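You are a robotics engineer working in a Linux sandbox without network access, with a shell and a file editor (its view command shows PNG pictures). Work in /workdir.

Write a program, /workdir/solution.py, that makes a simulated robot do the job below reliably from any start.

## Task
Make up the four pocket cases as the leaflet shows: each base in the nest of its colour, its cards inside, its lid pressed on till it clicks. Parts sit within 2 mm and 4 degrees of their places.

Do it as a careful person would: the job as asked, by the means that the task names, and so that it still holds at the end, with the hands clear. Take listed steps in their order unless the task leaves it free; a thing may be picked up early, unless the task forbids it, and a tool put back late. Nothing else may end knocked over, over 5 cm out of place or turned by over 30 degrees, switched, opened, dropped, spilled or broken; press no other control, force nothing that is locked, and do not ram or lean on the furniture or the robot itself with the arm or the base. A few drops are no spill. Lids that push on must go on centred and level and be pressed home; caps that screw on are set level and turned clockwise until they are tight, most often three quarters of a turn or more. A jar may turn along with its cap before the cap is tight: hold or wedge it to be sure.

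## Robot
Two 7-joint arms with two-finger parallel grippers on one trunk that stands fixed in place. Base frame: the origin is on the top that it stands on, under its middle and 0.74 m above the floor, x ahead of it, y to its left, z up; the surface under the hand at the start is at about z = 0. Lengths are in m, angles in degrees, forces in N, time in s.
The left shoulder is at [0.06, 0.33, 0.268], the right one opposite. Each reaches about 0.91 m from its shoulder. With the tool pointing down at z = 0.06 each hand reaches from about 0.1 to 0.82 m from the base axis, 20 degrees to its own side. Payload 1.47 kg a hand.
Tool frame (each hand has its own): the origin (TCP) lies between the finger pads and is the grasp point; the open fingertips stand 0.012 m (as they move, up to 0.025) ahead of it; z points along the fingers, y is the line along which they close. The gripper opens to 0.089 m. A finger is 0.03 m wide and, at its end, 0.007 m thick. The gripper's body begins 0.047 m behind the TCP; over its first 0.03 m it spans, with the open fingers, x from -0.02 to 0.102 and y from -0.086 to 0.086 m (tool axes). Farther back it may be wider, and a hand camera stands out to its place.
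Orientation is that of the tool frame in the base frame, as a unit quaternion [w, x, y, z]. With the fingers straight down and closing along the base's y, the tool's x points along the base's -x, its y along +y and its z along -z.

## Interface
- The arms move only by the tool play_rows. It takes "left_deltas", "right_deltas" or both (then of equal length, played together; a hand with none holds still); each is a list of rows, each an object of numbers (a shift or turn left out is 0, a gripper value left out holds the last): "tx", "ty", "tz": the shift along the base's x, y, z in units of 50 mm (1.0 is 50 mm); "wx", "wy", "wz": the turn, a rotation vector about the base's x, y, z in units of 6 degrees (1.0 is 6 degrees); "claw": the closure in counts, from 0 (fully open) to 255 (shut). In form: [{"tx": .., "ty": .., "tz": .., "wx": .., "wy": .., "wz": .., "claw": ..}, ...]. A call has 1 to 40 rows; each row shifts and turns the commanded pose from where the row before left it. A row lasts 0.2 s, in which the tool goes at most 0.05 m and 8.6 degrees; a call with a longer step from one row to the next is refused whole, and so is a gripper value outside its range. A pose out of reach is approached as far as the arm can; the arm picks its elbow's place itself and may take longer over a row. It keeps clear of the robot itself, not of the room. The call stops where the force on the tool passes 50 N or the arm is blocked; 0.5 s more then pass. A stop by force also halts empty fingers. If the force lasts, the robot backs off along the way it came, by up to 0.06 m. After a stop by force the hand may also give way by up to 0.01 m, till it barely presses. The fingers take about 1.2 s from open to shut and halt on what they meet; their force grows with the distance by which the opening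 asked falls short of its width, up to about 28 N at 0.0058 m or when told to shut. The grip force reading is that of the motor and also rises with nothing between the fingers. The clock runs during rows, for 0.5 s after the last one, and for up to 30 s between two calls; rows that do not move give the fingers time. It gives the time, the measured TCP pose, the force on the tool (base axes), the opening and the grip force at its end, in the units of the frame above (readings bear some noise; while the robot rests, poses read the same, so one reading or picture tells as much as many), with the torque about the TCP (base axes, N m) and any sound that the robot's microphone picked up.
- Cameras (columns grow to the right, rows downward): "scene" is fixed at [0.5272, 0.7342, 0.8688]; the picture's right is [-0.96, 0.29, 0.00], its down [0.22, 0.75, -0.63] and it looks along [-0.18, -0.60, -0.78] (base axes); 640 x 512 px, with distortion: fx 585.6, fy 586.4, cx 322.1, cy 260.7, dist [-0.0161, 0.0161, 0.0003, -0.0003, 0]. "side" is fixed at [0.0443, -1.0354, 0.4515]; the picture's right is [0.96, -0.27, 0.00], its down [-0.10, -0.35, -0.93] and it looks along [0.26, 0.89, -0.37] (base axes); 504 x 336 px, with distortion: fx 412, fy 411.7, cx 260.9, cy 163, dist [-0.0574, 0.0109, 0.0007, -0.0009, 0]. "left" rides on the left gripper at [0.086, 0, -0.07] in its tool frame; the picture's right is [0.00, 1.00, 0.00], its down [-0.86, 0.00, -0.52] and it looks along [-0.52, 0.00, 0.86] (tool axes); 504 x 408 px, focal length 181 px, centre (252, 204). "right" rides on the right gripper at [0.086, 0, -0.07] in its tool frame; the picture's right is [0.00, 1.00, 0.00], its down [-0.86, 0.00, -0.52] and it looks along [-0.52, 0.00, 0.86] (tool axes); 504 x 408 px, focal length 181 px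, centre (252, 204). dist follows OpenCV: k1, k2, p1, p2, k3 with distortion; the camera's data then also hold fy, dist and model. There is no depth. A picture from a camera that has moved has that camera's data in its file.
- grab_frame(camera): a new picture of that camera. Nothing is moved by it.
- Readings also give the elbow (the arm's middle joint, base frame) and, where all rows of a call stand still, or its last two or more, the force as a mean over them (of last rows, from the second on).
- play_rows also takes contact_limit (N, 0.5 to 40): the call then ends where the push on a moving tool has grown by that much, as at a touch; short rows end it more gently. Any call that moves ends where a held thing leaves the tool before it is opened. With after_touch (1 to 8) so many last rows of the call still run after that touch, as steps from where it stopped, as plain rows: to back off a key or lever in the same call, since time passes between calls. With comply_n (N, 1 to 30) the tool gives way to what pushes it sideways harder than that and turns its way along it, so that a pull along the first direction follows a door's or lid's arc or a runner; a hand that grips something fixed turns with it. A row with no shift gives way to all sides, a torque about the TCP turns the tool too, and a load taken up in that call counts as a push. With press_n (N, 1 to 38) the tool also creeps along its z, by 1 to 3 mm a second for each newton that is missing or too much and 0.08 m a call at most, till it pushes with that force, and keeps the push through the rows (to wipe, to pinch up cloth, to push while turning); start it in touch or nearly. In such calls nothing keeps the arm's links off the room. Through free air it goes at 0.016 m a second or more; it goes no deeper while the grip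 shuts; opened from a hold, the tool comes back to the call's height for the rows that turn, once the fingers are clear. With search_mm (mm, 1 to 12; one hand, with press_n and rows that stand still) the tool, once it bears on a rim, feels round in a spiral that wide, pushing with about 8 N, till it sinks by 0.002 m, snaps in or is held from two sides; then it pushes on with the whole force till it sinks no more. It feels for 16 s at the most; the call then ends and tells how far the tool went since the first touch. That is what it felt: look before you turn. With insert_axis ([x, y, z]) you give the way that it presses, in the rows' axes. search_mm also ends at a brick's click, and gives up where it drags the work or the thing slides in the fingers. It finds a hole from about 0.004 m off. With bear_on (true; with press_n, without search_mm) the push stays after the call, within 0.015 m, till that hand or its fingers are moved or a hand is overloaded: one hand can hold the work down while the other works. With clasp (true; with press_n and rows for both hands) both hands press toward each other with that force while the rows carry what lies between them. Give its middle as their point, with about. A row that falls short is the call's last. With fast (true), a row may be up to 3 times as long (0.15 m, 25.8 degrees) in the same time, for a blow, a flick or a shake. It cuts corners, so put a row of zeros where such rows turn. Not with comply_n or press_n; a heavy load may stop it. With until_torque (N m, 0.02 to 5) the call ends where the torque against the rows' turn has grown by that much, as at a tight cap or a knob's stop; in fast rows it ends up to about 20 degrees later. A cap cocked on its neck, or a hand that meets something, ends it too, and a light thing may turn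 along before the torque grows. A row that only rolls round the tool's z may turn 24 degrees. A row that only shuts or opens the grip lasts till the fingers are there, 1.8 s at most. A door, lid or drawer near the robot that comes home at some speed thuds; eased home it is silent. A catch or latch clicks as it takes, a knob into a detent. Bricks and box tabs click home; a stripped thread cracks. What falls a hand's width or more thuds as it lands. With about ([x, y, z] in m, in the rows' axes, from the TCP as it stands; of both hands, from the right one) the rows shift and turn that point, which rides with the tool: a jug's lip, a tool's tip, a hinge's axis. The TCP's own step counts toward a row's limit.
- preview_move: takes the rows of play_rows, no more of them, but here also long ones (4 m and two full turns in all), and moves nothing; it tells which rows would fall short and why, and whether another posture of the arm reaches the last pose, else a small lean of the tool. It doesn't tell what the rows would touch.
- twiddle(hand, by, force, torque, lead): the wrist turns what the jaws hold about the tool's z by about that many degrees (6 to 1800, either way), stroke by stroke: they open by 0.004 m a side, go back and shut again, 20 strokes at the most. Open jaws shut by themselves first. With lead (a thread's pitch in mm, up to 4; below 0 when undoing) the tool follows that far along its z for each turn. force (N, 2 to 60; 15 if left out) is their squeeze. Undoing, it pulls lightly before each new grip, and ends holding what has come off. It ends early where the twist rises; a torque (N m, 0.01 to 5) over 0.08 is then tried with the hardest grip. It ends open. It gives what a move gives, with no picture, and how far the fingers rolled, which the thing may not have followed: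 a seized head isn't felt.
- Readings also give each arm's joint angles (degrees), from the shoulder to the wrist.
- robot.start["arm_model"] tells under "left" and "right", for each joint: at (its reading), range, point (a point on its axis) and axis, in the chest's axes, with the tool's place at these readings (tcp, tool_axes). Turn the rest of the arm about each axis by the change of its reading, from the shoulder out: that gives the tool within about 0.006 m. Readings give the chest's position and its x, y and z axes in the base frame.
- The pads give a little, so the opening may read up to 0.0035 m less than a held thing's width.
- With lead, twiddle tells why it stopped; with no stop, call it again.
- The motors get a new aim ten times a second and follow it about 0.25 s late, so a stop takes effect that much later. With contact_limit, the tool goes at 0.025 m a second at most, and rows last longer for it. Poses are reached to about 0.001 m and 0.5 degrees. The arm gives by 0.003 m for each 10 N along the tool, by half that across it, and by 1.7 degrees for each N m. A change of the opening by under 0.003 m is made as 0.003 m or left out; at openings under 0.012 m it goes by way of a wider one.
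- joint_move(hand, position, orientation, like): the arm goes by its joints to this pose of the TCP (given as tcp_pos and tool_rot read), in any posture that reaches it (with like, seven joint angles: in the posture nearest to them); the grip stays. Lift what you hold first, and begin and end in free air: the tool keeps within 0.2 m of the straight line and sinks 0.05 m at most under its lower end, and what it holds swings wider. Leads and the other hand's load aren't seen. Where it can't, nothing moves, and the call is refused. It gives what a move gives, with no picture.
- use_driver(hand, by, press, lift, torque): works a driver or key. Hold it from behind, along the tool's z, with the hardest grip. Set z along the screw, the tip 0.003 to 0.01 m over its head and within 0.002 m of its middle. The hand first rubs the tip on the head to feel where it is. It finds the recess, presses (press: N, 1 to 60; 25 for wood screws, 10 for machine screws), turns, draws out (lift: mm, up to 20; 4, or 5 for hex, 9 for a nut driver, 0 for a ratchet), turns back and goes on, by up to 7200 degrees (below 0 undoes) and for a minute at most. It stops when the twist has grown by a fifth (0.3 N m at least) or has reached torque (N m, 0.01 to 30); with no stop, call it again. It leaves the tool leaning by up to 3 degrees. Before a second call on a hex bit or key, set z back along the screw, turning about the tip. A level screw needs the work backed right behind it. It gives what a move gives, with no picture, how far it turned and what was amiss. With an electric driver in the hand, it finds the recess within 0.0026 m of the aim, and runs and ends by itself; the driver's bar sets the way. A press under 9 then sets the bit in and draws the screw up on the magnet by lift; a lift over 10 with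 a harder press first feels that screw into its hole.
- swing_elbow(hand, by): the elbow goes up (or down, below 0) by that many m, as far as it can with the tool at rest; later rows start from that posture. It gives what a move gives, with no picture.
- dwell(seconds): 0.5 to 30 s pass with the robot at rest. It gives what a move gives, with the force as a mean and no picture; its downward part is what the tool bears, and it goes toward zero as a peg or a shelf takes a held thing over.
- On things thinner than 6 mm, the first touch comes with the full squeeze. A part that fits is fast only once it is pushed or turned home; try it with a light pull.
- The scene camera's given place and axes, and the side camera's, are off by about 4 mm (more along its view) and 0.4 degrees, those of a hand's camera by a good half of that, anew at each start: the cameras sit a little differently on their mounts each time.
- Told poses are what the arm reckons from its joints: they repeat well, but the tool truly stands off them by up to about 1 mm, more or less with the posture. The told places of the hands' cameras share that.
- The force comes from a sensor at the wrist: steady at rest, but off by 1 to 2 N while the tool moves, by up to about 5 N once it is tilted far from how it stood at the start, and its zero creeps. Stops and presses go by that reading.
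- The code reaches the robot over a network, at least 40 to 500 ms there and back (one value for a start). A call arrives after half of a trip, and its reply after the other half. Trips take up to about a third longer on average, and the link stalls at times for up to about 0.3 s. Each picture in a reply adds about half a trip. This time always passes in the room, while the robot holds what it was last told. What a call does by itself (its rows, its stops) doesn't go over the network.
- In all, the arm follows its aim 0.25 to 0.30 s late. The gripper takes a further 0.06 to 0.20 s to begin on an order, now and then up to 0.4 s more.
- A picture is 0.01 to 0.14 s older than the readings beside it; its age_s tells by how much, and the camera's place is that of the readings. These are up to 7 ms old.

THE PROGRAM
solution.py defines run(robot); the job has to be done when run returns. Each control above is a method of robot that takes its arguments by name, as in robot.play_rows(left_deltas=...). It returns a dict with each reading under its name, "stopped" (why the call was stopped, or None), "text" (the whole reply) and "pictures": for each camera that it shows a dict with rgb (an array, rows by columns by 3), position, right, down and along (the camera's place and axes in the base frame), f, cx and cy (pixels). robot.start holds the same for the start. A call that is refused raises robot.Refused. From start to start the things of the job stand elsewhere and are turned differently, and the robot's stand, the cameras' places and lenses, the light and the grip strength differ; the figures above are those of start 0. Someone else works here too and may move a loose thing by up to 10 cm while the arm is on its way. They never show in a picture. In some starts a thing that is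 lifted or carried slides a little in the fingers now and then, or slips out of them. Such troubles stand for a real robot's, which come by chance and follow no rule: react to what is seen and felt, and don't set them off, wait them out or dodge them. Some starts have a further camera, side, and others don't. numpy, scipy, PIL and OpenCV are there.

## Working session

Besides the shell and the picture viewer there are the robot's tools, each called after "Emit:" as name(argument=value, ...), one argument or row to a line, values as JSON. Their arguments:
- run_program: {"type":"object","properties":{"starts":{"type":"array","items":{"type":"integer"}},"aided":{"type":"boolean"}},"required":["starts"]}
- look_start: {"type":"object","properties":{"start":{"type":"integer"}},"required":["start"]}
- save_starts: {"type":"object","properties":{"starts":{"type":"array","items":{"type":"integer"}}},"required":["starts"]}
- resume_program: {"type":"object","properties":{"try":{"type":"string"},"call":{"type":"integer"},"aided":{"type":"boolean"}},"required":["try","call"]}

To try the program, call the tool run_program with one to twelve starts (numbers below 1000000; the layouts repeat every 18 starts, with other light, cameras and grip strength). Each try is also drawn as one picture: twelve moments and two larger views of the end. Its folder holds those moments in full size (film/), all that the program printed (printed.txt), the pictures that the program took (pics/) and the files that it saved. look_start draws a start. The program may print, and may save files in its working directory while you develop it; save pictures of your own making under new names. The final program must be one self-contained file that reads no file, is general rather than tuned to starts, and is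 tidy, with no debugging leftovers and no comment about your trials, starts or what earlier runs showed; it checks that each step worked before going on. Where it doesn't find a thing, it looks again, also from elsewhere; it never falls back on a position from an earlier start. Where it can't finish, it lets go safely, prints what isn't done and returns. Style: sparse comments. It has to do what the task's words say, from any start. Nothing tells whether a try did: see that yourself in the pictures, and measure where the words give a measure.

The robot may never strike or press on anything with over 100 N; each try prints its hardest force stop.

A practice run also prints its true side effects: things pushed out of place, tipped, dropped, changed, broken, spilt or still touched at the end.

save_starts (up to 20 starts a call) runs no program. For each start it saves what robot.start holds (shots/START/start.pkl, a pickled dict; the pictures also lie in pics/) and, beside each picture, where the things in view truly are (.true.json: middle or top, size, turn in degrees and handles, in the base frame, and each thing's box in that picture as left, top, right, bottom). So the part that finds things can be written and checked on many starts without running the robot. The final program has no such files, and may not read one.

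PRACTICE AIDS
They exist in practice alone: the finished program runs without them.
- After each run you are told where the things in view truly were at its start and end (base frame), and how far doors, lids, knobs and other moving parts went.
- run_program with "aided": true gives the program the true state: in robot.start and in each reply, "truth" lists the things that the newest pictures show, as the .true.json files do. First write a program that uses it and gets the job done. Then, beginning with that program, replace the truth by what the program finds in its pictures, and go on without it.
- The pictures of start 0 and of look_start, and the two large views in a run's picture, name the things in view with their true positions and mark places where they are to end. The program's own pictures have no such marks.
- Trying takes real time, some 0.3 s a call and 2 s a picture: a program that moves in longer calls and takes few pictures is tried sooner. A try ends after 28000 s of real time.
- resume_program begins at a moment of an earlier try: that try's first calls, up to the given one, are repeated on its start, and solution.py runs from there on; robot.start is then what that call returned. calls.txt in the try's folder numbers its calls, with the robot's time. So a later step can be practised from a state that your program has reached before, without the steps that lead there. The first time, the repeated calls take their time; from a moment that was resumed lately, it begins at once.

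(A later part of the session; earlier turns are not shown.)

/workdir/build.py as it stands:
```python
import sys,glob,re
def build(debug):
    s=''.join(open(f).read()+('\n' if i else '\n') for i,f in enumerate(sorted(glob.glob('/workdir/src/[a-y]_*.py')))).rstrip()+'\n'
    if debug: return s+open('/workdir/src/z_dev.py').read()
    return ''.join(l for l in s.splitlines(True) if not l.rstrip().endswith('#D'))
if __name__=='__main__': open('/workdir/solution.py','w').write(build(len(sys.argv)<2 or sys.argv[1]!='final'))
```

```bash
cd /workdir && cp solution.py /tmp/solution_debug_v26.py && python3 build.py final && wc -l solution.py && sed -n 1,560p solution.py
```

```text
1677 solution.py
"""Makes up four pocket cases: bases into their nests, card packs into the bases, lids pressed on."""
import itertools
from collections import namedtuple

import cv2
import numpy as np
from scipy.ndimage import gaussian_filter1d
from scipy.optimize import least_squares
from scipy.spatial import ConvexHull
from scipy.spatial.transform import Rotation

MM = 0.001
DEG = np.pi / 180

(OTHER, HIDDEN, TABLE, BOARD, BAND, RED, BLUE, GREEN, BLACK, WHITE, YELLOW, PINK, TEAL) = range(13)
COLOUR_NAMES = {RED: "red", BLUE: "blue", GREEN: "green", BLACK: "black",
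                WHITE: "white", YELLOW: "yellow", PINK: "pink", TEAL: "teal"}
TABLE_COLOUR = (100, 75, 57)

# The leaflet's order. The jig's x points to the leaflet, as does the banded end of each pack.
CARDS = {RED: WHITE, BLUE: YELLOW, GREEN: PINK, BLACK: TEAL}
NESTS = {RED: (0.062, 0.052), BLUE: (0.062, -0.052), GREEN: (-0.062, 0.052), BLACK: (-0.062, -0.052)}
JIG_SIZE = (0.248, 0.216, 0.014)
NEST_FLOOR = 0.010
DOT_RADIUS = 0.0198
STRIPE_SIZE = (0.080, 0.012)
STRIPE_Y = 0.0951
BAND_X = (0.019, 0.035)
LEAFLET_WIDTH, LEAFLET_SLANT, LEAFLET_LEAN = 0.42, 0.306, 30

# profile: (inset, height) up the side, and likewise the edges that show within the outline on a near
# and a far side; grip: width in the fingers; tip: height of the fingertips above the foot;
# entry and seat: height of the foot where the part meets its place and where it is home; proud: by how much
# it may stand above that when it has been let down.
Shape = namedtuple("Shape", "name size profile near_edges far_edges grip tip entry seat proud")
BASE = Shape("base", (0.0984, 0.0585, 0.017), ((0.0002, 0), (0.0002, 0.005), (0.0019, 0.0163)),
             ((0.0018, 0.0166), (0.0039, 0.017)), ((0.004, 0.0055),),
             grip=0.055, tip=0.0075, entry=0.014, seat=0.010, proud=0.0013)
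PACK = Shape("card pack", (0.090, 0.050, 0.022), ((0, 0), (0, 0.022)),
             ((0, 0.022),), (), grip=0.050, tip=0.0145, entry=0.027, seat=0.0145, proud=0.0015)
LID = Shape("lid", (0.0983, 0.0584, 0.025), ((0.0003, 0), (0, 0.023), (0.0026, 0.025)),
            ((0.0008, 0.0225),), (), grip=0.059, tip=0.008, entry=0.027, seat=0.015, proud=0.006)
SIDEWAYS = {shape: shape._replace(size=(length, height, width), profile=((0, 0), (0, width)), near_edges=(),
                                  far_edges=(), grip=height, tip=width - 0.014)
            for shape in (BASE, PACK, LID) for length, width, height in [shape.size]}
FLAT, UPSIDE_DOWN, ASKEW, ON_SIDE = range(4)

# A hand's frame has its origin at the TCP, z up the wrist and x away from the camera.
HAND_TO_TOOL = np.diag([-1.0, 1.0, -1.0, 1.0])
CAMERA_PLACE = np.array([-0.0858, 0.0, 0.07])
CAMERA_TILT = 31.2
FULL_OPENING = 0.0888
SHOULDERS = {"left": np.array([0.06, 0.33]), "right": np.array([0.06, -0.33])}
SHOULDER_HEIGHT = 0.268
WRIST = 0.247
STRIDE, TURN_STRIDE = 0.045, 8
LOOK_HEIGHT = 0.045
PATIENCE = 400  # seconds spent on one part before turning to the next


# ---------------------------------------------------------------- geometry

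def frame(x=0.0, y=0.0, z=0.0, yaw=0.0, pitch=0.0, roll=0.0):
    pose = np.eye(4)
    pose[:3, :3] = Rotation.from_euler("ZYX", [yaw, pitch, roll], degrees=True).as_matrix()
    pose[:3, 3] = x, y, z
    return pose


def from_vector(vector):
    """Poses from rows of shift and rotation vector."""
    vector = np.asarray(vector, float)
    pose = np.zeros(vector.shape[:-1] + (4, 4))
    pose[..., :3, :3] = Rotation.from_rotvec(vector[..., 3:]).as_matrix()
    pose[..., :3, 3] = vector[..., :3]
    pose[..., 3, 3] = 1
    return pose


def to_vector(pose):
    return np.r_[pose[:3, 3], Rotation.from_matrix(pose[:3, :3]).as_rotvec()]


def relative(origin, pose):
    return np.linalg.inv(origin) @ pose


def transform(pose, points):
    return points @ np.swapaxes(pose[..., :3, :3], -1, -2) + pose[..., None, :3, 3]


def heading(pose):
    return np.degrees(np.arctan2(-pose[0, 1], pose[1, 1]))


def tilt(pose):
    return np.degrees(np.arccos(np.clip(pose[2, 2], -1, 1)))


def apart(one, other):
    return np.linalg.norm(one[:2, 3] - other[:2, 3])


def wrap(angle, period=360):
    return (angle + period / 2) % period - period / 2


def grid(xs, ys, zs):
    return np.array(list(itertools.product(xs, ys, zs)), float)


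def corners(size):
    return grid((-size[0] / 2, size[0] / 2), (-size[1] / 2, size[1] / 2), (0, size[2]))


def circle(radius, z, count):
    angles = np.linspace(0, 2 * np.pi, count, endpoint=False)
    return np.c_[radius * np.cos(angles), radius * np.sin(angles), np.full(count, z)]


def slack(x, y, z, roll, pitch, yaw):
    """How far a pose may be off along and about its own axes, from mm and degrees."""
    return np.array([x * MM, y * MM, z * MM, roll * DEG, pitch * DEG, yaw * DEG])


def fingertip(opening):
    """How far the fingertips stand ahead of the TCP; the fingers swing on an arc."""
    return np.sqrt(0.055 ** 2 - (0.0355 - (FULL_OPENING - opening) / 2) ** 2) - 0.030



# ---------------------------------------------------------------- pictures

class Balance:
    """The table's colour to one camera: the commonest tint of its pictures so far, at the present brightness."""

    BINS = np.linspace(-1, 1, 201)

    def __init__(self):
        self.counts, self.table = 0, np.array(TABLE_COLOUR, float)

    def apply(self, rgb, where):
        pixels = rgb[where] + 1
        tints = np.log(pixels[:, ::2] / pixels[:, 1:2])
        self.counts += np.histogram2d(*tints.T, bins=(self.BINS, self.BINS))[0]
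        peak = np.unravel_index(cv2.GaussianBlur(self.counts, (0, 0), 4).argmax(), self.counts.shape)
        red, blue = self.BINS[list(peak)] + 0.005
        alike = pixels[np.abs(tints - (red, blue)).max(axis=1) < 0.09]
        if len(alike) > 1500:
            self.table = np.exp([red, 0, blue]) * np.percentile(alike[:, 1], 60)
        return (rgb * (TABLE_COLOUR / self.table)).astype(np.float32)


def label_colours(rgb):
    """Names each pixel of a picture that has been balanced on the table."""
    hue, saturation, value = cv2.split(cv2.cvtColor(rgb, cv2.COLOR_RGB2HSV))
    hue = (hue + 60) % 360 - 60
    labels = np.full(hue.shape, OTHER, np.uint8)
    labels[(saturation < 0.17) | (value < 36)] = BLACK
    labels[(saturation < 0.17) & (value > 145)] = WHITE
    for label, low, high, least, most, bright in (
            (TABLE, 12, 40, 0.28, 0.70, 36), (BOARD, 30, 65, 0.13, 0.40, 120), (BAND, 29, 41, 0.42, 0.80, 105),
            (RED, -8, 10, 0.33, 1, 24), (PINK, -55, -8, 0.12, 0.65, 70), (YELLOW, 41, 65, 0.45, 1, 60),
            (GREEN, 95, 155, 0.20, 1, 0), (TEAL, 155, 200, 0.20, 1, 50), (BLUE, 205, 250, 0.25, 1, 0)):
        labels[(hue >= low) & (hue < high) & (saturation > least) & (saturation <= most)
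               & (value > bright) & (value * saturation > 9)] = label
    return labels


class View:
    """A hand camera's picture, with the pose it was taken from and its pixels named by colour."""

    def __init__(self, picture, hand, opening, mount, balance):
        self.rgb = np.asarray(picture["rgb"], np.float32)
        self.focal = picture["f"]
        self.centre = np.array([picture["cx"], picture["cy"]]) - 0.5
        # The camera's axes are told more finely than the tool's, its place less finely.
        axes = Rotation.from_matrix(np.array([picture[k] for k in ("right", "down", "along")]).T).as_matrix()
        on_hand = frame(*CAMERA_PLACE, pitch=-CAMERA_TILT) @ frame(yaw=90, roll=180)
        self.hand = hand.copy()
        self.hand[:3, :3] = axes @ on_hand[:3, :3].T
        self.told = self.hand @ on_hand
        self.camera = self.told @ from_vector(mount)
        self.blocked = self.finger_mask(opening)
        rows, columns = np.indices(self.blocked.shape)
        spots = self.onto_plane(np.dstack([columns, rows]), 0)
        nearby = (np.abs(spots[..., 0] - 0.33) < 0.35) & (np.abs(spots[..., 1]) < 0.7)
        smooth = cv2.GaussianBlur(self.rgb, (0, 0), 0.8)
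        self.labels = label_colours(balance.apply(smooth, nearby & ~self.blocked))
        self.labels[self.blocked] = HIDDEN
        across, down = (cv2.Sobel(np.sqrt(smooth + 4), cv2.CV_32F, dx, 1 - dx) for dx in (1, 0))
        self.gradients = np.dstack([np.sum(a * b, axis=2) * ~self.blocked
                                    for a, b in ((across, across), (across, down), (down, down))])

    def finger_mask(self, opening):
        mask = np.zeros(self.rgb.shape[:2], bool)
        mask[int(0.8 * len(mask)):] = True
        inner, tip = opening / 2, -fingertip(opening)
        pad = ((inner, tip), (inner + 0.007, tip), (inner, tip + 0.04), (inner + 0.014, tip + 0.04))
        link = ((inner, tip + 0.035), (inner + 0.016, tip + 0.032), (inner + 0.034, tip + 0.05),
                (0.06, 0.075), (0.02, 0.075))
        for side, (outline, half) in itertools.product((-1, 1), ((pad, 0.015), (link, 0.010))):
            points = np.array([(x, side * y, z) for x in (-half, half) for y, z in outline])
            mask |= self.cover(transform(self.hand, points), 3)
        return mask

    def project(self, points):
        local = (points - self.camera[:3, 3]) @ self.camera[:3, :3]
        return local[..., :2] / np.maximum(local[..., 2:], 0.005) * self.focal + self.centre

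    def onto_plane(self, pixels, z):
        flat = (pixels - self.centre) / self.focal
        rays = flat @ self.camera[:3, :2].T + self.camera[:3, 2]
        return self.camera[:3, 3] + rays * (z - self.camera[2, 3]) / np.minimum(rays[..., 2:], -0.01)

    def cover(self, points, margin=0):
        """The pixels within the outline of these points."""
        mask = np.zeros(self.rgb.shape[:2], np.uint8)
        depth = (points - self.camera[:3, 3]) @ self.camera[:3, 2] - 0.01
        ahead, behind = points[depth > 0], points[depth <= 0]
        shares = depth[depth > 0, None] / (depth[depth > 0, None] - depth[depth <= 0])
        cuts = ahead[:, None] + (behind - ahead[:, None]) * shares[..., None]
        if len(ahead):
            pixels = self.project(np.vstack([ahead, cuts.reshape(-1, 3)]))
            cv2.fillConvexPoly(mask, cv2.convexHull(np.round(pixels).astype(np.int32)), 1)
        return cv2.dilate(mask, np.ones((2 * margin + 1,) * 2, np.uint8)) > 0

    def at(self, image, points, outside):
        column, row = np.moveaxis(np.round(self.project(points)).astype(int), -1, 0)
        inside = (row >= 3) & (row < image.shape[0] - 3) & (column >= 3) & (column < image.shape[1] - 3)
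        return np.where(inside, image[row * inside, column * inside], outside)

    def label(self, points):
        return self.at(self.labels, points, HIDDEN)

    def blobs(self, mask, z, smallest, largest):
        """The patches of the mask whose area on the plane at z is within bounds, as points on that plane."""
        mask = cv2.morphologyEx(mask.astype(np.uint8), cv2.MORPH_OPEN, np.ones((2, 2), np.uint8))
        count, patches, stats, _ = cv2.connectedComponentsWithStats(mask, connectivity=4)
        for index in range(1, count):
            if stats[index, cv2.CC_STAT_AREA] >= 25:
                points = self.onto_plane(np.argwhere(patches == index)[:, ::-1], z)
                depth = (points - self.camera[:3, 3]) @ self.camera[:3, 2]
                area = np.sum(depth ** 3) / (self.focal ** 2 * (self.camera[2, 3] - z))
                if smallest < area < largest:
                    yield points

    def normals(self, pose, rows):
        pixels = self.project(transform(pose, rows[:, :3]))
        along = self.project(transform(pose, rows[:, :3] + 1e-5 * rows[:, 3:])) - pixels
        return along[:, ::-1] * (1, -1) / np.linalg.norm(along, axis=1, keepdims=True)

    def edge_strength(self, points, normals):
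        """From 0 to 1, how plainly the picture shows an edge with that normal at each point."""
        gradients = cv2.remap(self.gradients, self.project(points).astype(np.float32), None, cv2.INTER_LINEAR)
        nx, ny = normals.T
        slope = np.sqrt(np.abs(np.sum(gradients * np.c_[nx * nx, 2 * nx * ny, ny * ny], axis=-1)))
        return slope / (slope + 6)

    def edges_across(self, pixels, normals, reach):
        """How far along each normal the strongest nearby edge lies, and whether there is one."""
        steps = np.arange(-reach - 2, reach + 2.01, 0.25)
        lines = pixels[:, None] + normals[:, None] * steps[:, None]
        along = (normals[:, ::-1] * (-1, 1))[:, None]
        profiles = sum(cv2.remap(self.rgb, (lines + k * along).astype(np.float32), None, cv2.INTER_LINEAR)
                       for k in (-1, 0, 1)) / 3
        slope = 4 * np.linalg.norm(gaussian_filter1d(profiles, 2.4, axis=1, order=1), axis=2)
        peaks = (slope >= np.roll(slope, 1, axis=1)) & (slope >= np.roll(slope, -1, axis=1))
        weight = slope * peaks * (np.abs(steps) <= reach) * np.exp(-0.5 * (steps / reach) ** 2)
        best = np.clip(weight.argmax(axis=1), 2, len(steps) - 3)
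        before, peak, after = (slope[np.arange(len(best)), best + k] for k in (-2, 0, 2))
        fraction = np.clip(0.5 * (before - after) / np.minimum(before - 2 * peak + after, -1e-6), -1, 1)
        return steps[best] + 0.5 * fraction, weight.max(axis=1) > 2.5


# ---------------------------------------------------------------- fitting models to pictures

Fit = namedtuple("Fit", "pose information support score", defaults=(0,))
NO_FIT = Fit(None, None, 0)


def climb(score, poses, spread, rounds=6, count=250):
    """Random search for the pose of best score, from the given poses on."""
    random = np.random.default_rng(0)
    for step in range(rounds):
        best = poses[np.argsort(-score(poses))[:12]]
        changes = from_vector(random.normal(size=(count, 6)) * spread * 0.7 ** step)
        poses = np.concatenate([best, best[random.integers(len(best), size=count)] @ changes])
    return poses[np.argmax(score(poses))]


def segment(start, end, count):
    """Rows of point and direction along an edge, short of its ends."""
    start, end = np.array(start, float), np.array(end, float)
    points = start + (end - start) * np.linspace(0, 1, count + 2)[1:-1, None]
    return np.hstack([points, np.tile((end - start) / np.linalg.norm(end - start), (count, 1))])


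def rectangle(x, y, length, width, z, counts):
    ring = [(x + a * length / 2, y + b * width / 2, z) for a, b in ((-1, -1), (1, -1), (1, 1), (-1, 1))]
    return [segment(ring[i], ring[(i + 1) % 4], counts[i % 2]) for i in range(4)]


def dot_edges(eye):
    radial = circle(1, 0, 20)
    return np.vstack([np.hstack([radial * DOT_RADIUS + (x, y, NEST_FLOOR), np.cross((0, 0, 1), radial)])
                      for x, y in NESTS.values()])


def jig_edges(eye):
    edges = rectangle(0, 0, *JIG_SIZE, (30, 30))
    for x, y in NESTS.values():
        edges += rectangle(x, np.sign(y) * STRIPE_Y, *STRIPE_SIZE, JIG_SIZE[2], (14, 2))
    return np.vstack([*edges, dot_edges(eye)])


def part_edges(shape, eye):
    """The part's outline as seen from the eye, and the plain edges within it."""
    edges = []
    insets, heights = np.array(shape.profile).T
    for axis, side in itertools.product((0, 1), (-1, 1)):
        beyond = side * eye[axis] - shape.size[axis] / 2
        levels = [shape.profile[np.argmax((-beyond - insets) / np.maximum(eye[2] - heights, MM))]]
        slant = beyond / max(eye[2], MM)
        levels += shape.near_edges if slant > 0.1 else shape.far_edges if slant < -0.4 else ()
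        for inset, height in levels:
            ends = np.full((2, 3), float(height))
            ends[:, axis] = side * (shape.size[axis] / 2 - inset)
            ends[:, 1 - axis] = np.array([-1, 1]) * (shape.size[1 - axis] / 2 - 0.004)
            edges.append(segment(*ends, (24 if axis else 18) // (1 if (inset, height) == levels[0] else 2)))
    if shape is PACK:
        edges += [segment((x, -0.022, PACK.size[2]), (x, 0.022, PACK.size[2]), 12) for x in BAND_X]
    return np.vstack(edges)


def fit_edges(views, pose, edges, spread, reaches=(3, 2, 1.5), covers=(), change=(0, 0, 0, 0, 0, 0)):
    """Refines a pose against the pictures' edges. covers are outlines that stand in front of the thing."""
    masks = [np.any([view.blocked] + [view.cover(points, 3) for points in covers], axis=0) for view in views]
    change = np.array(change, float)
    nudges = from_vector(np.eye(6) * 1e-5)
    for reach in reaches:
        now = pose @ from_vector(change)
        slopes, offsets, seen = [np.zeros((0, 6))], [np.zeros(0)], 0
        for view, mask in zip(views, masks):
            rows = edges(relative(now, view.camera)[:3, 3])
            rows = rows[~view.at(mask, transform(now, rows[:, :3]), True)]
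            if len(rows) < 2:
                continue
            pixels = view.project(transform(now, rows[:, :3]))
            normals = view.normals(now, rows)
            offset, found = view.edges_across(pixels, normals, reach)
            moved = view.project(transform(now @ nudges, rows[:, :3])) - pixels
            slopes.append((np.sum(moved * normals, axis=2).T / 1e-5)[found])
            offsets.append(offset[found])
            seen += len(rows)
        slopes, offsets, step = np.vstack(slopes), np.concatenate(offsets), np.zeros(6)
        for scale in np.geomspace(reach, max(0.35, reach / 5), 6):
            weights = 1 / (1 + ((offsets - slopes @ step) / scale) ** 2)
            information = slopes.T @ (slopes * weights[:, None]) + np.diag(spread ** -2)
            step = np.linalg.solve(information, slopes.T @ (weights * offsets) - change / spread ** 2)
        change += step
    support = np.sum(np.exp(-0.5 * ((offsets - slopes @ step) / 0.5) ** 2)) / max(seen, 30)
    return Fit(pose @ from_vector(change), information, support)


def fit_jig(view, guess):
    """The empty jig's pose from a rough guess; the dots come first, as straight edges can be confused."""
    rough = [fit_edges([view], guess @ frame(*shift), dot_edges, slack(8, 8, 3, 0.3, 0.3, 3), (10, 7, 4, 2)).pose
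             for shift in ((0, 0, 0), *circle(0.008, 0, 4))]
    return max((fit_edges([view], pose, jig_edges, slack(5, 5, 5, 1, 1, 1), (3, 2, 1.5)) for pose in rough),
               key=lambda fit: fit.support)


def colour_match(view, poses, shape, colour):
    """For each pose, the shares of the part's area that do and don't show its colour, and the shares
    of a ring round it that show that colour and that show table or jig."""
    length, width, height = shape.size
    xs, ys = np.linspace(-1, 1, 10) * (length / 2 - 0.003), np.linspace(-1, 1, 5) * (width / 2 - 0.003)
    area = grid(xs, ys, [height])
    if shape is not PACK:
        area = np.vstack([area, grid(xs[::3], ys[::2], [0.002])])
    banded = (shape.name == PACK.name) & (area[:, 0] > BAND_X[0]) & (area[:, 0] < BAND_X[1])
    labels = view.label(transform(poses, area))
    right = labels == np.where(banded, BAND, colour)
    wrong = ~right & ~np.isin(labels, (HIDDEN, OTHER, BLACK, WHITE))
    ring = np.vstack(rectangle(0, 0, length + 0.008, width + 0.008, 0, (9, 6)))
    eyes = np.einsum("nij,ni->nj", poses[:, :3, :3], view.camera[:3, 3] - poses[:, :3, 3])
    faces_away = np.sum((eyes[:, None] - ring[:, :3]) * np.cross(ring[:, 3:], (0, 0, 1)), axis=2) < 0
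    around = view.label(transform(poses, ring[:, :3] + faces_away[..., None] * (0, 0, height)))
    return (right.mean(axis=1), wrong.mean(axis=1), np.mean(around == colour, axis=1),
            np.isin(around, (TABLE, BOARD)).mean(axis=1))


def colour_score(views, poses, shape, colour):
    matches = (colour_match(view, poses, shape, colour) for view in views)
    return sum(right - wrong - spill for right, wrong, spill, _ in matches) / len(views)


def fit_part(views, pose, shape, colour, spread, effort=300):
    """Searches round the pose for the best match of edges and colour, and refines it."""
    rows = [part_edges(shape, relative(pose, view.camera)[:3, 3]) for view in views]
    normals = [view.normals(pose, edges) for view, edges in zip(views, rows)]

    def score(poses):
        strength = np.mean([view.edge_strength(transform(poses, edges[:, :3]), across).mean(axis=1)
                            for view, edges, across in zip(views, rows, normals)], axis=0)
        return strength + 0.3 * colour_score(views, poses, shape, colour)

    changes = np.random.default_rng(0).normal(size=(4 * effort, 6)) * spread
    changes *= np.linspace(0, 1, len(changes))[:, None] ** 0.5
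    best = climb(score, pose @ from_vector(changes), 0.3 * spread, 5, effort)
    fit = fit_edges(views, pose, lambda eye: part_edges(shape, eye), spread, (1.5, 1.25, 1),
                    change=to_vector(relative(pose, best)))
    return fit._replace(score=score(fit.pose[None])[0])


def shows(view, pose, shape, colour):
    right, wrong, spill, ground = (share[0] for share in colour_match(view, pose[None], shape, colour))
    return right > 0.5 and wrong < 0.25 and spill < 0.3 and ground > 0.25


def is_blank(view, pose):
    """Whether the pack's upper face lacks the name that is printed on its top card."""
    face = transform(pose, grid(np.arange(-38, 2) * MM, np.arange(20) * MM, [PACK.size[2]]))
    shades = np.log(view.at(view.rgb.sum(axis=2), face, 0) + 10).reshape(40, 20)
    detail = cv2.GaussianBlur(shades, (0, 0), 1) - cv2.GaussianBlur(shades, (0, 0), 3)
    return detail.std() < 0.03


def poses_over(points, z, count=400):
    """Level poses of any heading, spread over the points."""
    random = np.random.default_rng(0)
    vectors = np.zeros((count, 6))
    vectors[:, :2] = points[random.integers(len(points), size=count), :2]
    vectors[:, 2] = z
    vectors[:, 5] = random.uniform(-np.pi, np.pi, count)
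    return from_vector(vectors)


def shapes_of(colour):
    return (BASE, LID) if colour in NESTS else (PACK,)


def find_parts(view, colour, ignored):
    """Parts of this colour that lie flat on the table, each as a fit for every shape it may have."""
    shapes = shapes_of(colour)
    area = shapes[0].size[0] * shapes[0].size[1]
    mask = (view.labels == colour) & ~ignored
    found = []
    for points in view.blobs(mask, 0.015, 0.25 * area, 6 * area):
        for _ in range(2):
            if len(points) < 25 or min(np.linalg.norm(points[0, :2] - s) for s in SHOULDERS.values()) > 0.9:
                break
            pose = climb(lambda poses: colour_score([view], poses, shapes[-1], colour),
                         poses_over(points, 0), slack(8, 8, 0, 0, 0, 14))
            is_known = any(apart(pose, fits[shapes[-1]].pose) < 0.03 for fits in found)
            if is_known or not shows(view, pose, shapes[-1], colour):
                break
            found.append({shape: fit_part([view], pose, shape, colour, slack(5, 4, 0.3, 0.03, 0.03, 3), 120)
                          for shape in shapes})
            rest = points[~view.at(view.cover(transform(pose, corners(shapes[-1].size)), 3), points, True)]
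            points = rest if len(rest) > 0.2 * len(points) else []
    return found


def find_stray(views, spots, shape, colour):
    """The best fit of a part at one of these spots that may lie askew, from views of several sides."""
    def score(poses):
        return colour_score(views, poses, shape, colour)

    def refine(pose):
        return fit_part(views, pose, shape, colour, slack(3, 3, 4, 6, 5, 4), 200)

    spots = spots[sum((view.label(spots) == colour for view in views), np.zeros(len(spots))) > len(views) / 2]
    if len(views) < 2 or len(spots) < 5:
        return NO_FIT
    guesses = poses_over(spots, np.linspace(0, 0.035, 1500), 1500)
    guesses, fits = guesses[np.argsort(-score(guesses))], []
    while len(guesses) and len(fits) < 3:
        alike = (np.linalg.norm(guesses[:, :2, 3] - guesses[0, :2, 3], axis=1) < 0.03) & (
            np.abs(guesses[:, :3, 0] @ guesses[0, :3, 0]) > 0.8)
        fits.append(refine(climb(score, guesses[alike], slack(7, 7, 6, 10, 8, 10), 8)))
        guesses = guesses[~alike]
    for y, pitch, roll in ((5, 0, 12), (-5, 0, 12), (5, 0, -12), (-5, 0, -12), (0, 8, 0), (0, -8, 0), (0, 0, 0)):
        fits.append(refine(max(fits, key=lambda fit: fit.score).pose @ frame(0, y * MM, 0, 0, pitch, roll)))
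    best = max(fits, key=lambda fit: fit.score)
    return best if best.score > 0.62 and best.pose[2, 3] > -0.006 and tilt(best.pose) < 50 else NO_FIT


def find_jig(views):
    """The jig's pose, from pairs of its coloured dots or stripes."""
    marks, wanted = [], []
    for colour, (x, y) in NESTS.items():
        stripe = grid(x + np.linspace(-0.034, 0.034, 6), [np.sign(y) * STRIPE_Y], [JIG_SIZE[2]])
        dot = grid((x - 0.011, x + 0.011), (y - 0.011, y + 0.011), [NEST_FLOOR])
        marks += [stripe, dot]
        wanted += [colour] * (len(stripe) + len(dot))
    marks += [grid((-0.118, 0, 0.118), np.linspace(-0.09, 0.09, 5), [JIG_SIZE[2]])]
    marks, wanted = np.vstack(marks), np.array(wanted + [BOARD] * 15)

    def score(view, poses):
        labels = view.label(transform(poses, marks))
        return np.mean(np.where(labels == wanted, 1, -0.5 * (labels != HIDDEN)), axis=1)

    found = []
    for view in views:
        spots = [(colour, points[:, :2].mean(axis=0)) for colour in NESTS
                 for points in view.blobs(view.labels == colour, 0.012, 0.0005, 0.002)]
        guesses = []
        for ((first, p), (second, q)), on_stripes in itertools.product(itertools.combinations(spots, 2), (0, 1)):
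            a, b = (np.array(NESTS[c]) * (1, STRIPE_Y / 0.052 if on_stripes else 1) for c in (first, second))
            if first != second and abs(np.linalg.norm(q - p) - np.linalg.norm(b - a)) < 0.012:
                yaw = np.degrees(np.arctan2(*(q - p)[::-1]) - np.arctan2(*(b - a)[::-1]))
                guesses.append(frame(*(p + q) / 2, yaw=yaw) @ frame(*-(a + b) / 2))
        if guesses:
            pose = climb(lambda poses: score(view, poses), np.array(guesses), slack(4, 4, 0, 0, 0, 2), 4, 100)
            found.append((score(view, pose[None])[0], view, pose))
    best, view, pose = max(found, key=lambda entry: entry[0], default=(0, None, None))
    if best < 0.4:
        return None
    return fit_edges([view], pose, jig_edges, slack(9, 9, 0.01, 0.001, 0.001, 3), (4, 3, 2)).pose


def find_leaflet(views, jig):
    """The middle of the leaflet's lower edge, with x pointing away from the jig."""
    half = LEAFLET_WIDTH / 2
    face = frame(pitch=LEAFLET_LEAN)
    along, up = np.linspace(-half, half, 22)[1:-1], np.linspace(0.01, 0.1, 8)
    margin = transform(face, np.vstack([grid([0], along, [0.005, 0.011]), grid([0], (0.006 - half, half - 0.006), up)]))
    beyond = np.vstack([grid([-0.007], along, [0]), transform(face, grid([0], (-half - 0.01, half + 0.01), up))])

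    def score(poses):
        total = 0
        for view in views:
            inner, outer = view.label(transform(poses, margin)), view.label(transform(poses, beyond))
            total += np.mean((inner == WHITE) + 0.7 * (inner == BLACK) - (inner == TABLE), axis=1)
            total += np.mean((outer == TABLE) * 1.0 - (outer == WHITE) - 0.7 * (outer == BLACK), axis=1)
        return total

    guesses = grid(np.arange(0.13, 0.4, 0.008), np.arange(-0.3, 0.31, 0.04), np.arange(-24, 25, 4) * DEG)
    poses = jig @ from_vector(np.insert(guesses, [2, 2, 2], 0, axis=1))
    pose = climb(score, poses, slack(4, 15, 0, 0, 0, 2))
    return pose if score(pose[None])[0] > 1 else None


def calibrate(sightings, jig, mount):
    """The jig's pose and the camera's offset on its mount that best explain one hand's views of the jig."""
    scatter = np.diag(slack(0.4, 0.4, 0.4, 0.06, 0.06, 0.06) ** 2)
    weights = [np.linalg.cholesky(np.linalg.inv(np.linalg.inv(information) + scatter)).T
               for _, _, information in sightings]

    def errors(x):
        place = frame(x[0], x[1], yaw=x[2] / DEG)
        misses = [weight @ to_vector(relative(place, told @ from_vector(x[3:]) @ seen))
                  for weight, (told, seen, _) in zip(weights, sightings)]
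        return np.concatenate(misses + [x[3:] / slack(3, 3, 3, 0.4, 0.4, 0.4)])

    x = least_squares(errors, np.r_[jig[:2, 3], heading(jig) * DEG, mount], x_scale=MM, loss="soft_l1", f_scale=2).x
    return frame(x[0], x[1], yaw=x[2] / DEG), x[3:]
```

```bash
cd /workdir && sed -n 560,1000p solution.py
```

```text
# ---------------------------------------------------------------- arms

class Trouble(Exception):
    """A step didn't work, and may be tried again."""


class FellShort(Trouble):
    """An arm couldn't get to a pose."""


class Hopeless(Trouble):
    """There is no use in trying the step again at once."""


class Jammed(Trouble):
    """A part won't go into its place."""


Box = namedtuple("Box", "pose size radius", defaults=(0,))
Load = namedtuple("Load", "shape colour pose width origin lie view support", defaults=(0, None, FLAT, None, 0))

TABLE_TOP = Box(frame(), (4, 4, 0))
ROBOT_BOXES = [Box(frame(*shoulder), (0, 0, height), radius) for shoulder in SHOULDERS.values()
               for height, radius in ((0.33, 0.048), (0.012, 0.064))]
ROBOT_BOXES += [Box(frame(), (0, 0, 0.05), 0.048), Box(frame(-0.03), (0.17, 0.05, 0.12), 0.008),
                Box(frame(-0.1), (0.16, 0, 0.6), 0.025)]


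def clearance(points, boxes):
    """The least gap between the points and the boxes, which reach down to the table and have round corners."""
    least = np.full(points.shape[:-2], np.inf)
    for pose, size, radius in boxes:
        local = transform(np.linalg.inv(pose), points)
        beyond = np.abs(local[..., :2]) - np.array(size[:2]) / 2
        beside = np.linalg.norm(np.maximum(beyond, 0), axis=-1) + np.minimum(beyond.max(axis=-1), 0) - radius
        least = np.minimum(least, np.maximum(beside, local[..., 2] - size[2]).min(axis=-1))
    return least


def hand_points(opening):
    """Points on the surface of fingers, gripper, camera and wrist."""
    inner, tip = opening / 2, -fingertip(opening)
    fingers = [grid(np.linspace(-0.015, 0.015, 4), (-inner - out, inner + out), [tip + up])
               for out, up in ((0, 0), (0.007, 0), (0.011, 0.015), (0.017, 0.035), (0.034, 0.05))]
    wrist = [circle(0.05, z, 10) for z in (0.15, 0.2, 0.25)]
    body = [grid((-0.03, 0.03), np.linspace(-0.07, 0.07, 5), (0.047, 0.1)),
            grid((-0.015, 0.015), (-0.086, 0.086), (0.047, 0.075)),
            grid((-0.07, -0.105), (-0.02, 0.02), (0.055, 0.095)), grid([0.062], (-0.02, 0.02), (0.07, 0.12))]
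    return np.vstack(fingers + wrist + body)


def part_points(shape):
    outline = np.vstack(rectangle(0, 0, *shape.size[:2], 0, (5, 3)))[:, :3]
    return np.vstack([outline, corners(shape.size)])


def raised(pose, height):
    return frame(z=height) @ pose


def drawn_up(hand, height):
    """The hand's pose that much higher, in the plane of its fingers."""
    way = np.cross(hand[:3, 1], np.cross((0, 0, 1), hand[:3, 1]))
    return frame(*way * height / way[2]) @ hand


def steps_between(poses):
    """The shifts and turns that lead from each pose to the next, in the base's axes."""
    turns = Rotation.from_matrix(poses[1:, :3, :3] @ np.swapaxes(poses[:-1, :3, :3], 1, 2))
    return np.diff(poses[:, :3, 3], axis=0), turns.as_rotvec(degrees=True)


def effort(shifts, turns, stride=STRIDE):
    """How many rows each step needs."""
    return np.maximum(np.linalg.norm(shifts, axis=1) / stride, np.linalg.norm(turns, axis=1) / TURN_STRIDE)


def as_row(shift, turn):
    return dict(zip(("tx", "ty", "tz", "wx", "wy", "wz"), np.r_[shift / 0.05, turn / 6].tolist()))


def claw(opening):
    return int(np.clip(round(255 * (1 - opening / FULL_OPENING)), 0, 255))


class Arm:
    """One arm with its gripper and camera. A stance gives a pose as seen from the shoulder: the wrist's
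    bearing and distance, the TCP's height, and the hand's twist from that bearing, pitch and roll."""

    def __init__(self, robot, side):
        self.robot, self.side, self.shoulder = robot, side, SHOULDERS[side]
        self.outward = np.sign(self.shoulder[1])
        self.mount, self.balance, self.jig, self.sightings = np.zeros(6), Balance(), None, []
        self.load, self.clicks = None, 0
        self.read(robot.start)
        self.aim = self.pose

    def read(self, reply):
        self.pose = frame(*reply[f"{self.side}_tcp_pos"])
        self.pose[:3, :3] = Rotation.from_quat(np.roll(reply[f"{self.side}_tool_rot"], -1)).as_matrix()
        self.pose = self.pose @ HAND_TO_TOOL
        self.opening = reply[f"{self.side}_opening"]
        self.joints = reply[f"{self.side}_joint angles"]
        self.clock = reply["time_s"]
        self.clicks += "snap" in str(reply.get("heard"))

    def view(self, reply=None):
        reply = reply or self.robot.grab_frame(camera=self.side)
        return View(reply["pictures"][self.side], self.pose, self.opening, self.mount, self.balance)

    def stance(self, pose):
        wrist = pose[:2, 3] + WRIST * pose[:2, 2] - self.shoulder
        bearing = np.degrees(np.arctan2(wrist[1], wrist[0]))
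        yaw, pitch, roll = Rotation.from_matrix(pose[:3, :3]).as_euler("ZYX", degrees=True)
        twist = (yaw - bearing) % 360
        if pose is self.aim:
            by_joint = 180 + self.outward * self.joints[6]
            twist = by_joint + wrap(twist - by_joint)
        return np.array([bearing, np.linalg.norm(wrist), pose[2, 3], twist, pitch, roll])

    def poses(self, stances):
        bearing, distance, z, twist, pitch, roll = np.array(stances, float).T
        poses = np.tile(np.eye(4), (len(z), 1, 1))
        poses[:, :3, :3] = Rotation.from_euler("ZYX", np.c_[bearing + twist, pitch, roll], degrees=True).as_matrix()
        wrists = self.shoulder + distance[:, None] * np.c_[np.cos(bearing * DEG), np.sin(bearing * DEG)]
        poses[:, :3, 3] = np.c_[wrists - WRIST * poses[:, :2, 2], z]
        return poses

    def across(self, poses):
        """How far the wrist is from the other arm's shoulder."""
        return np.linalg.norm(poses[..., :2, 3] + WRIST * poses[..., :2, 2] - self.shoulder * (1, -1), axis=-1)

    def strain(self, pose, caution=0):
        """How awkward the pose is for this arm; infinite if it is out of reach, or within caution of that."""
        bearing, distance, z, twist = self.stance(pose)[:4]
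        reach = np.hypot(distance, z + WRIST * pose[2, 2] - SHOULDER_HEIGHT)
        across = self.across(pose)
        if min(0.69 - reach, distance - 0.182, across - 0.14) < caution or abs(twist - 180) > 166 or abs(bearing) > 135:
            return np.inf
        cramp = (max(0.26 - distance, 0) / 0.03) ** 2 + (max(0.26 - across, 0) / 0.036) ** 2
        return cramp + max(reach - 0.56, 0) * 25 + max(abs(twist - 180) - 145, 0) / 8

    def points(self, opening=None, load=None):
        points, load = hand_points(self.opening if opening is None else opening), load or self.load
        return np.vstack([points, transform(load.pose, part_points(load.shape))]) if load else points

    def sweep(self, start, end):
        """Poses from one stance to another, a row apart."""
        rough = self.poses(np.linspace(start, end, 13))
        count = int(np.ceil(12 * effort(*steps_between(rough)).max() * 1.02))
        return self.poses(np.linspace(start, end, max(count, 1) + 1)[1:])

    def routes(self, start, goal, points, boxes):
        """Clear ways between two poses that go round the shoulder, the lowest and most direct first.
        Beside the other arm's shoulder the hand stays low, and comes and goes along its own arm."""
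        first, last = self.stance(start), self.stance(goal)
        tall = [box for box in boxes if box.size[2] > 0.06]
        margin = min(0.012, clearance(transform(np.array([start, goal]), points), tall).min() - 0.002)
        boxes = [box if box.size[2] > 0.06 else box._replace(pose=raised(box.pose, 0.016 - margin)) for box in boxes]
        nearest = 0.26 if np.abs(first - last)[[0, 3, 4]].max() > 12 else 0
        across = self.across(np.array([start, goal]))
        berth, cramped = min(0.19, *across) - 0.003, across < 0.21
        levels = np.unique(np.maximum((0, 0.082, 0.092, 0.105, 0.14, 0.22, 0.33), min(first[2], last[2])))
        for level, distance in itertools.product(levels, (None, 0.3, 0.22, 0.42)):
            keys = np.array([first, first, last, last])
            keys[1:3, 1] = distance or np.clip(keys[1:3, 1], nearest, np.where(cramped, 0.46, 1))
            keys[1:3, 2] = np.maximum(keys[1:3, 2], level)
            keys[::3, 2] = np.maximum(keys[::3, 2], np.where(cramped, min(level, 0.082), level))
            keys = [first, *keys, last]
            legs = [self.sweep(a, b) if np.any(a != b) else np.zeros((0, 4, 4)) for a, b in zip(keys, keys[1:])]
            middle = np.concatenate([self.poses(keys[1:2]), *legs[1:-1]])
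            if self.across(middle).min() > berth and clearance(transform(middle, points), boxes).min() >= margin:
                yield np.concatenate([*legs, [goal]])

    def route(self, *wishes):
        return next(self.routes(*wishes), None)

    def allows(self, *paths):
        """Whether the robot says that the arm can follow these paths from where it is."""
        keys = [path[np.unique(np.linspace(0, len(path) - 1, 36 // len(paths)).round().astype(int))] for path in paths]
        rows = [as_row(*step) for step in zip(*steps_between(np.concatenate([[self.aim], *keys])))]
        try:
            text = self.robot.preview_move(**{f"{self.side}_deltas": rows})["text"]
        except self.robot.Refused:
            return False
        return "fall short" not in text

    def play(self, rows, **options):
        try:
            reply = self.robot.play_rows(**{f"{self.side}_deltas": rows}, **options)
        except self.robot.Refused as refusal:
            raise Trouble(f"the {self.side} arm refused a move: {refusal}")
        self.read(reply)
        if self.load and not self.holds():
            self.aim = self.pose
            raise Trouble("it slipped out of the fingers")
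        return reply

    def rows_along(self, path, stride=STRIDE):
        shifts, turns = steps_between(np.concatenate([[self.aim], path]))
        counts = np.ceil(effort(shifts, turns, stride) - 1e-4).astype(int)
        return [as_row(shift / count, turn / count) for shift, turn, count in zip(shifts, turns, counts)
                for _ in range(count)]

    def follow(self, path, opening=None):
        """Follows the path. Where the arm can't, it backs off a little."""
        start, rows = self.aim, self.rows_along(path) + [{}]
        if opening is not None and abs(opening - self.opening) > 0.002:
            rows[0]["claw"] = claw(opening)
        for first in range(0, len(rows), 40):
            reply = self.play(rows[first:first + 40])
            stopped = reply.get("stopped") or "out of reach" in reply["text"] and first + 40 < len(rows)
            if stopped:
                break
        miss = to_vector(relative(path[-1], self.pose))
        if not stopped and np.linalg.norm(miss[:3]) < 0.004 and np.linalg.norm(miss[3:]) < 2 * DEG:
            self.aim = path[-1] @ from_vector(0.3 * miss)
            return
        self.aim = self.pose
        passed = np.argmin(np.linalg.norm((path - self.pose) * (0.2, 0.2, 0.2, 1), axis=(1, 2)))
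        self.play(self.rows_along([*path[:passed][::-1], start][:3])[:39] + [{}])
        self.aim = self.pose
        raise FellShort(f"the {self.side} arm didn't get there")

    def straighten(self):
        """Brings the elbow back over the line from shoulder to wrist, as it drifts aside in long moves."""
        aim = self.aim
        try:
            if abs(self.joints[2]) > 22:
                self.read(self.robot.swing_elbow(hand=self.side, by=0.3))
            if abs(self.joints[2]) > 22:
                bearing, _, _, twist, _, _ = self.stance(self.aim)
                like = np.array(self.joints) * (0, 1, 0, 1, 0, 1, 0)
                like[[0, 6]] = -self.outward * bearing, self.outward * (twist - 180)
                if np.abs(like - self.joints).max() > 90 and aim[2, 3] < 0.14:  # the hand swings wide on the way
                    self.rise(0.16 - aim[2, 3])
                turn = Rotation.from_matrix((self.aim @ HAND_TO_TOOL)[:3, :3]).as_quat()
                self.read(self.robot.joint_move(hand=self.side, position=self.aim[:3, 3].tolist(),
                                                orientation=np.roll(turn, 1).tolist(), like=like.tolist()))
        except self.robot.Refused:
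            pass
        if self.aim is not aim:
            self.move(aim)

    def move(self, pose, opening=None):
        self.follow(pose[None], opening)

    def rise(self, height):
        """Draws the hand up by that much, or as far as it can."""
        goal = drawn_up(self.aim, height)
        self.play(self.rows_along([goal]) + [{}])
        self.aim = goal if abs(self.pose[2, 3] - goal[2, 3]) < 0.004 else self.pose

    def travel(self, goal, boxes, opening=None):
        """Goes to the goal by the first clear route, or failing that by one that the robot allows."""
        for attempt in range(3):
            routes = self.routes(self.aim, goal, self.points(max(self.opening, opening or 0)), boxes)
            path = next((path for path in itertools.islice(routes, max(attempt - 1, 0), 12)
                         if attempt == 0 or self.allows(path)), None)
            if path is None:
                break
            try:
                self.follow(path, opening)
            except FellShort:
                self.straighten()
                continue
            if not self.load:
                self.straighten()
            return
        raise FellShort(f"there is no way there for the {self.side} arm")

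    def lower(self, z, force, stride, by_way_of=()):
        """Goes straight down to z or till it meets that force, and tells whether it did."""
        top = by_way_of[-1] if by_way_of else self.aim
        goal = raised(top, z - top[2, 3])
        rows = self.rows_along([*by_way_of, goal], max(stride, (top[2, 3] - z) / 30))
        touched = bool(self.play(rows + [{}], contact_limit=force).get("stopped"))
        self.aim = raised(goal, self.pose[2, 3] - z) if touched else goal
        return touched

    def set_opening(self, opening):
        self.play([{"claw": claw(opening)}])

    def holds(self):
        return self.load is not None and self.opening > min(self.load.width, self.load.shape.grip) - 0.007


# ---------------------------------------------------------------- what lies where

class Thing:
    """A loose part, as the pictures so far have shown it."""

    def __init__(self, colour, lie=FLAT):
        self.colour, self.lie, self.weight, self.lid_evidence = colour, lie, 0, 0
        self.fits, self.seen_in = None, None

    def update(self, fits, weight, view):
        if LID in fits:
            self.lid_evidence += weight ** 2 * (fits[LID].score - fits[BASE].score)
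        if weight > min(0.5 * self.weight, 1.5):
            for shape in {BASE, LID} & set(self.fits or ()):
                if abs(wrap(heading(fits[shape].pose) - heading(self.fits[shape].pose))) > 90:
                    fits[shape] = fits[shape]._replace(pose=fits[shape].pose @ frame(yaw=180))
            self.fits, self.weight, self.seen_in = fits, weight, view

    @property
    def stray(self):
        return self.lie in (ASKEW, ON_SIDE)

    @property
    def shape(self):
        return PACK if PACK in self.fits else LID if self.lid_evidence > 0 else BASE

    @property
    def pose(self):
        return self.fits[self.shape].pose

    @property
    def box(self):
        shape = LID if self.shape is BASE and not self.stray else self.shape
        return Box(self.pose, (SIDEWAYS[shape] if self.lie == ON_SIDE else shape).size)


def box_corners(box):
    return transform(box.pose, (corners(box.size)[:, None] + circle(box.radius, 0, 12)).reshape(-1, 3))


class Bench:
    """The jig with its cases, the leaflet, and the loose parts."""

    def __init__(self, jig, leaflet):
        self.jig = jig
        self.cases = {colour: [] for colour in NESTS}
        self.things = []
        self.leaflet = [Box(leaflet @ frame(pitch=LEAFLET_LEAN) @ frame(0.03), (0.06, LEAFLET_WIDTH, LEAFLET_SLANT)),
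                        Box(leaflet @ frame(0.125), (0.15, LEAFLET_WIDTH, 0.07))]
        self.wall = Box(jig @ frame(relative(jig, leaflet)[0, 3] + 0.23 + 0.25), (0.5, 3, 1))
        self.table_marks = [*SHOULDERS.values(), leaflet[:2, 3]]
        spots = grid(np.arange(-0.06, 0.85, 0.03), np.arange(-0.9, 0.91, 0.03), [0.015])
        self.ground = spots[self.may_hold(spots) & (clearance(spots[:, None], self.fixed()) > 0.02)]
        self.unseen = np.ones(len(self.ground), bool)

    def may_hold(self, points):
        """Whether a loose part can lie there: before the wall, and within an arm's reach."""
        reach = np.min([np.linalg.norm(points[:, :2] - shoulder, axis=1) for shoulder in SHOULDERS.values()], axis=0)
        return (reach < 0.8) & (points[:, 0] > -0.08) & (clearance(points[:, None], [self.wall]) > 0)

    def case_boxes(self):
        return [Box(self.jig @ frame(*NESTS[colour], shape.seat), shape.size)
                for colour, case in self.cases.items() for shape in case]

    def stray_boxes(self):
        return [thing.box for thing in self.things if thing.stray]

    def tall(self):
        return ROBOT_BOXES + [self.wall] + [box._replace(radius=0.008) for box in self.leaflet]

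    def fixed(self):
        return self.tall() + self.case_boxes() + [Box(self.jig, JIG_SIZE), Box(self.jig, (0.026, 0.27, 0.008))]

    def in_the_way(self):
        """What a travelling hand keeps clear of: a loose part may have come to lie anywhere."""
        return self.tall() + self.case_boxes() + self.stray_boxes() + [TABLE_TOP._replace(pose=frame(z=LID.size[2]))]

    def on_jig(self, pose, shape):
        """Whether a part at that pose reaches over the jig's edge."""
        return clearance(transform(pose, part_points(shape)), [Box(self.jig, JIG_SIZE)]) < -0.004

    def around(self, thing=None):
        return self.fixed() + [other.box for other in self.things if other is not thing]

    def note(self, shape, colour, pose, lie):
        """Records a part whose place is known."""
        thing, fits = Thing(colour, lie), {kind: Fit(pose, None, 1, kind is shape) for kind in shapes_of(colour)}
        thing.update(fits, 10 if thing.stray else 1.5, None)
        self.things.append(thing)

    def forget(self, colour, place):
        self.things = [thing for thing in self.things
                       if thing.colour != colour or np.linalg.norm(thing.pose[:2, 3] - place) > 0.055]

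    def wanted(self, colour):
        """The shapes of this colour that are still to be put in."""
        if colour in NESTS:
            return [shape for shape in shapes_of(colour) if shape not in self.cases[colour]]
        return [PACK for case in NESTS if CARDS[case] == colour and PACK not in self.cases[case]]

    def best(self, colour):
        things = sorted((thing for thing in self.things if thing.colour == colour), key=lambda thing: -thing.weight)
        return things[:len(self.wanted(colour))]

    def find(self, shape, colour):
        things = sorted(self.best(colour), key=lambda thing: thing.lid_evidence)
        if things and len(things) == len(self.wanted(colour)):
            return things[-1 if shape is LID else 0]
        return next((thing for thing in things if thing.shape is shape), None)

    def all_found(self):
        return all(len(self.best(colour)) == len(self.wanted(colour)) for colour in COLOUR_NAMES)

    def on_table(self, points):
        """Whether each set of points lies between places that are known to be table."""
        hull = ConvexHull(self.table_marks).equations
        return np.all(points[..., :2] @ hull[:, :2].T + hull[:, 2] < 0.02, axis=(-1, -2))

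    def observe(self, view, covers):
        """Takes in what the view shows of the loose parts. covers are outlines of what else is in view."""
        boxes = ROBOT_BOXES + self.leaflet + self.case_boxes() + self.stray_boxes() + [Box(self.jig, JIG_SIZE)]
        ignored = np.any([view.cover(points) for points in [*map(box_corners, boxes), *covers]], axis=0)
        hidden = ignored | view.blocked

        def visible(pose):
            return np.mean(~view.at(hidden, transform(pose, part_points(PACK) + (0, 0, 0.01)), True), axis=-1)

        def distance(points):
            return np.linalg.norm(points - view.camera[:3, 3], axis=-1)

        for colour in filter(self.wanted, COLOUR_NAMES):
            unmatched = [thing for thing in self.things if thing.colour == colour and not thing.stray]
            for fits in find_parts(view, colour, ignored):
                pose, _, support, _ = max(fits.values(), key=lambda fit: fit.score)
                place = pose[None, :3, 3]
                if not self.may_hold(place)[0] or clearance(place, self.fixed()) < 0.012 or support < 0.25:
                    continue
                thing = min(unmatched, key=lambda thing: apart(thing.pose, pose), default=None)
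                if thing is None or apart(thing.pose, pose) > 0.04:
                    thing = Thing(colour)
                    self.things.append(thing)
                else:
                    unmatched.remove(thing)
                thing.update(fits, support * visible(pose) ** 2 / distance(place[0]), view)
                if thing.seen_in is view and thing.weight > 1.5:
                    self.table_marks.append(pose[:2, 3])
            for thing in unmatched:
                if visible(thing.pose) > 0.6 and distance(thing.pose[:3, 3]) < 0.45 and (
                        distance(thing.pose[:3, 3]) < 0.25
                        or colour_match(view, thing.pose[None], thing.shape, colour)[0][0] < 0.2):
                    self.things.remove(thing)
```

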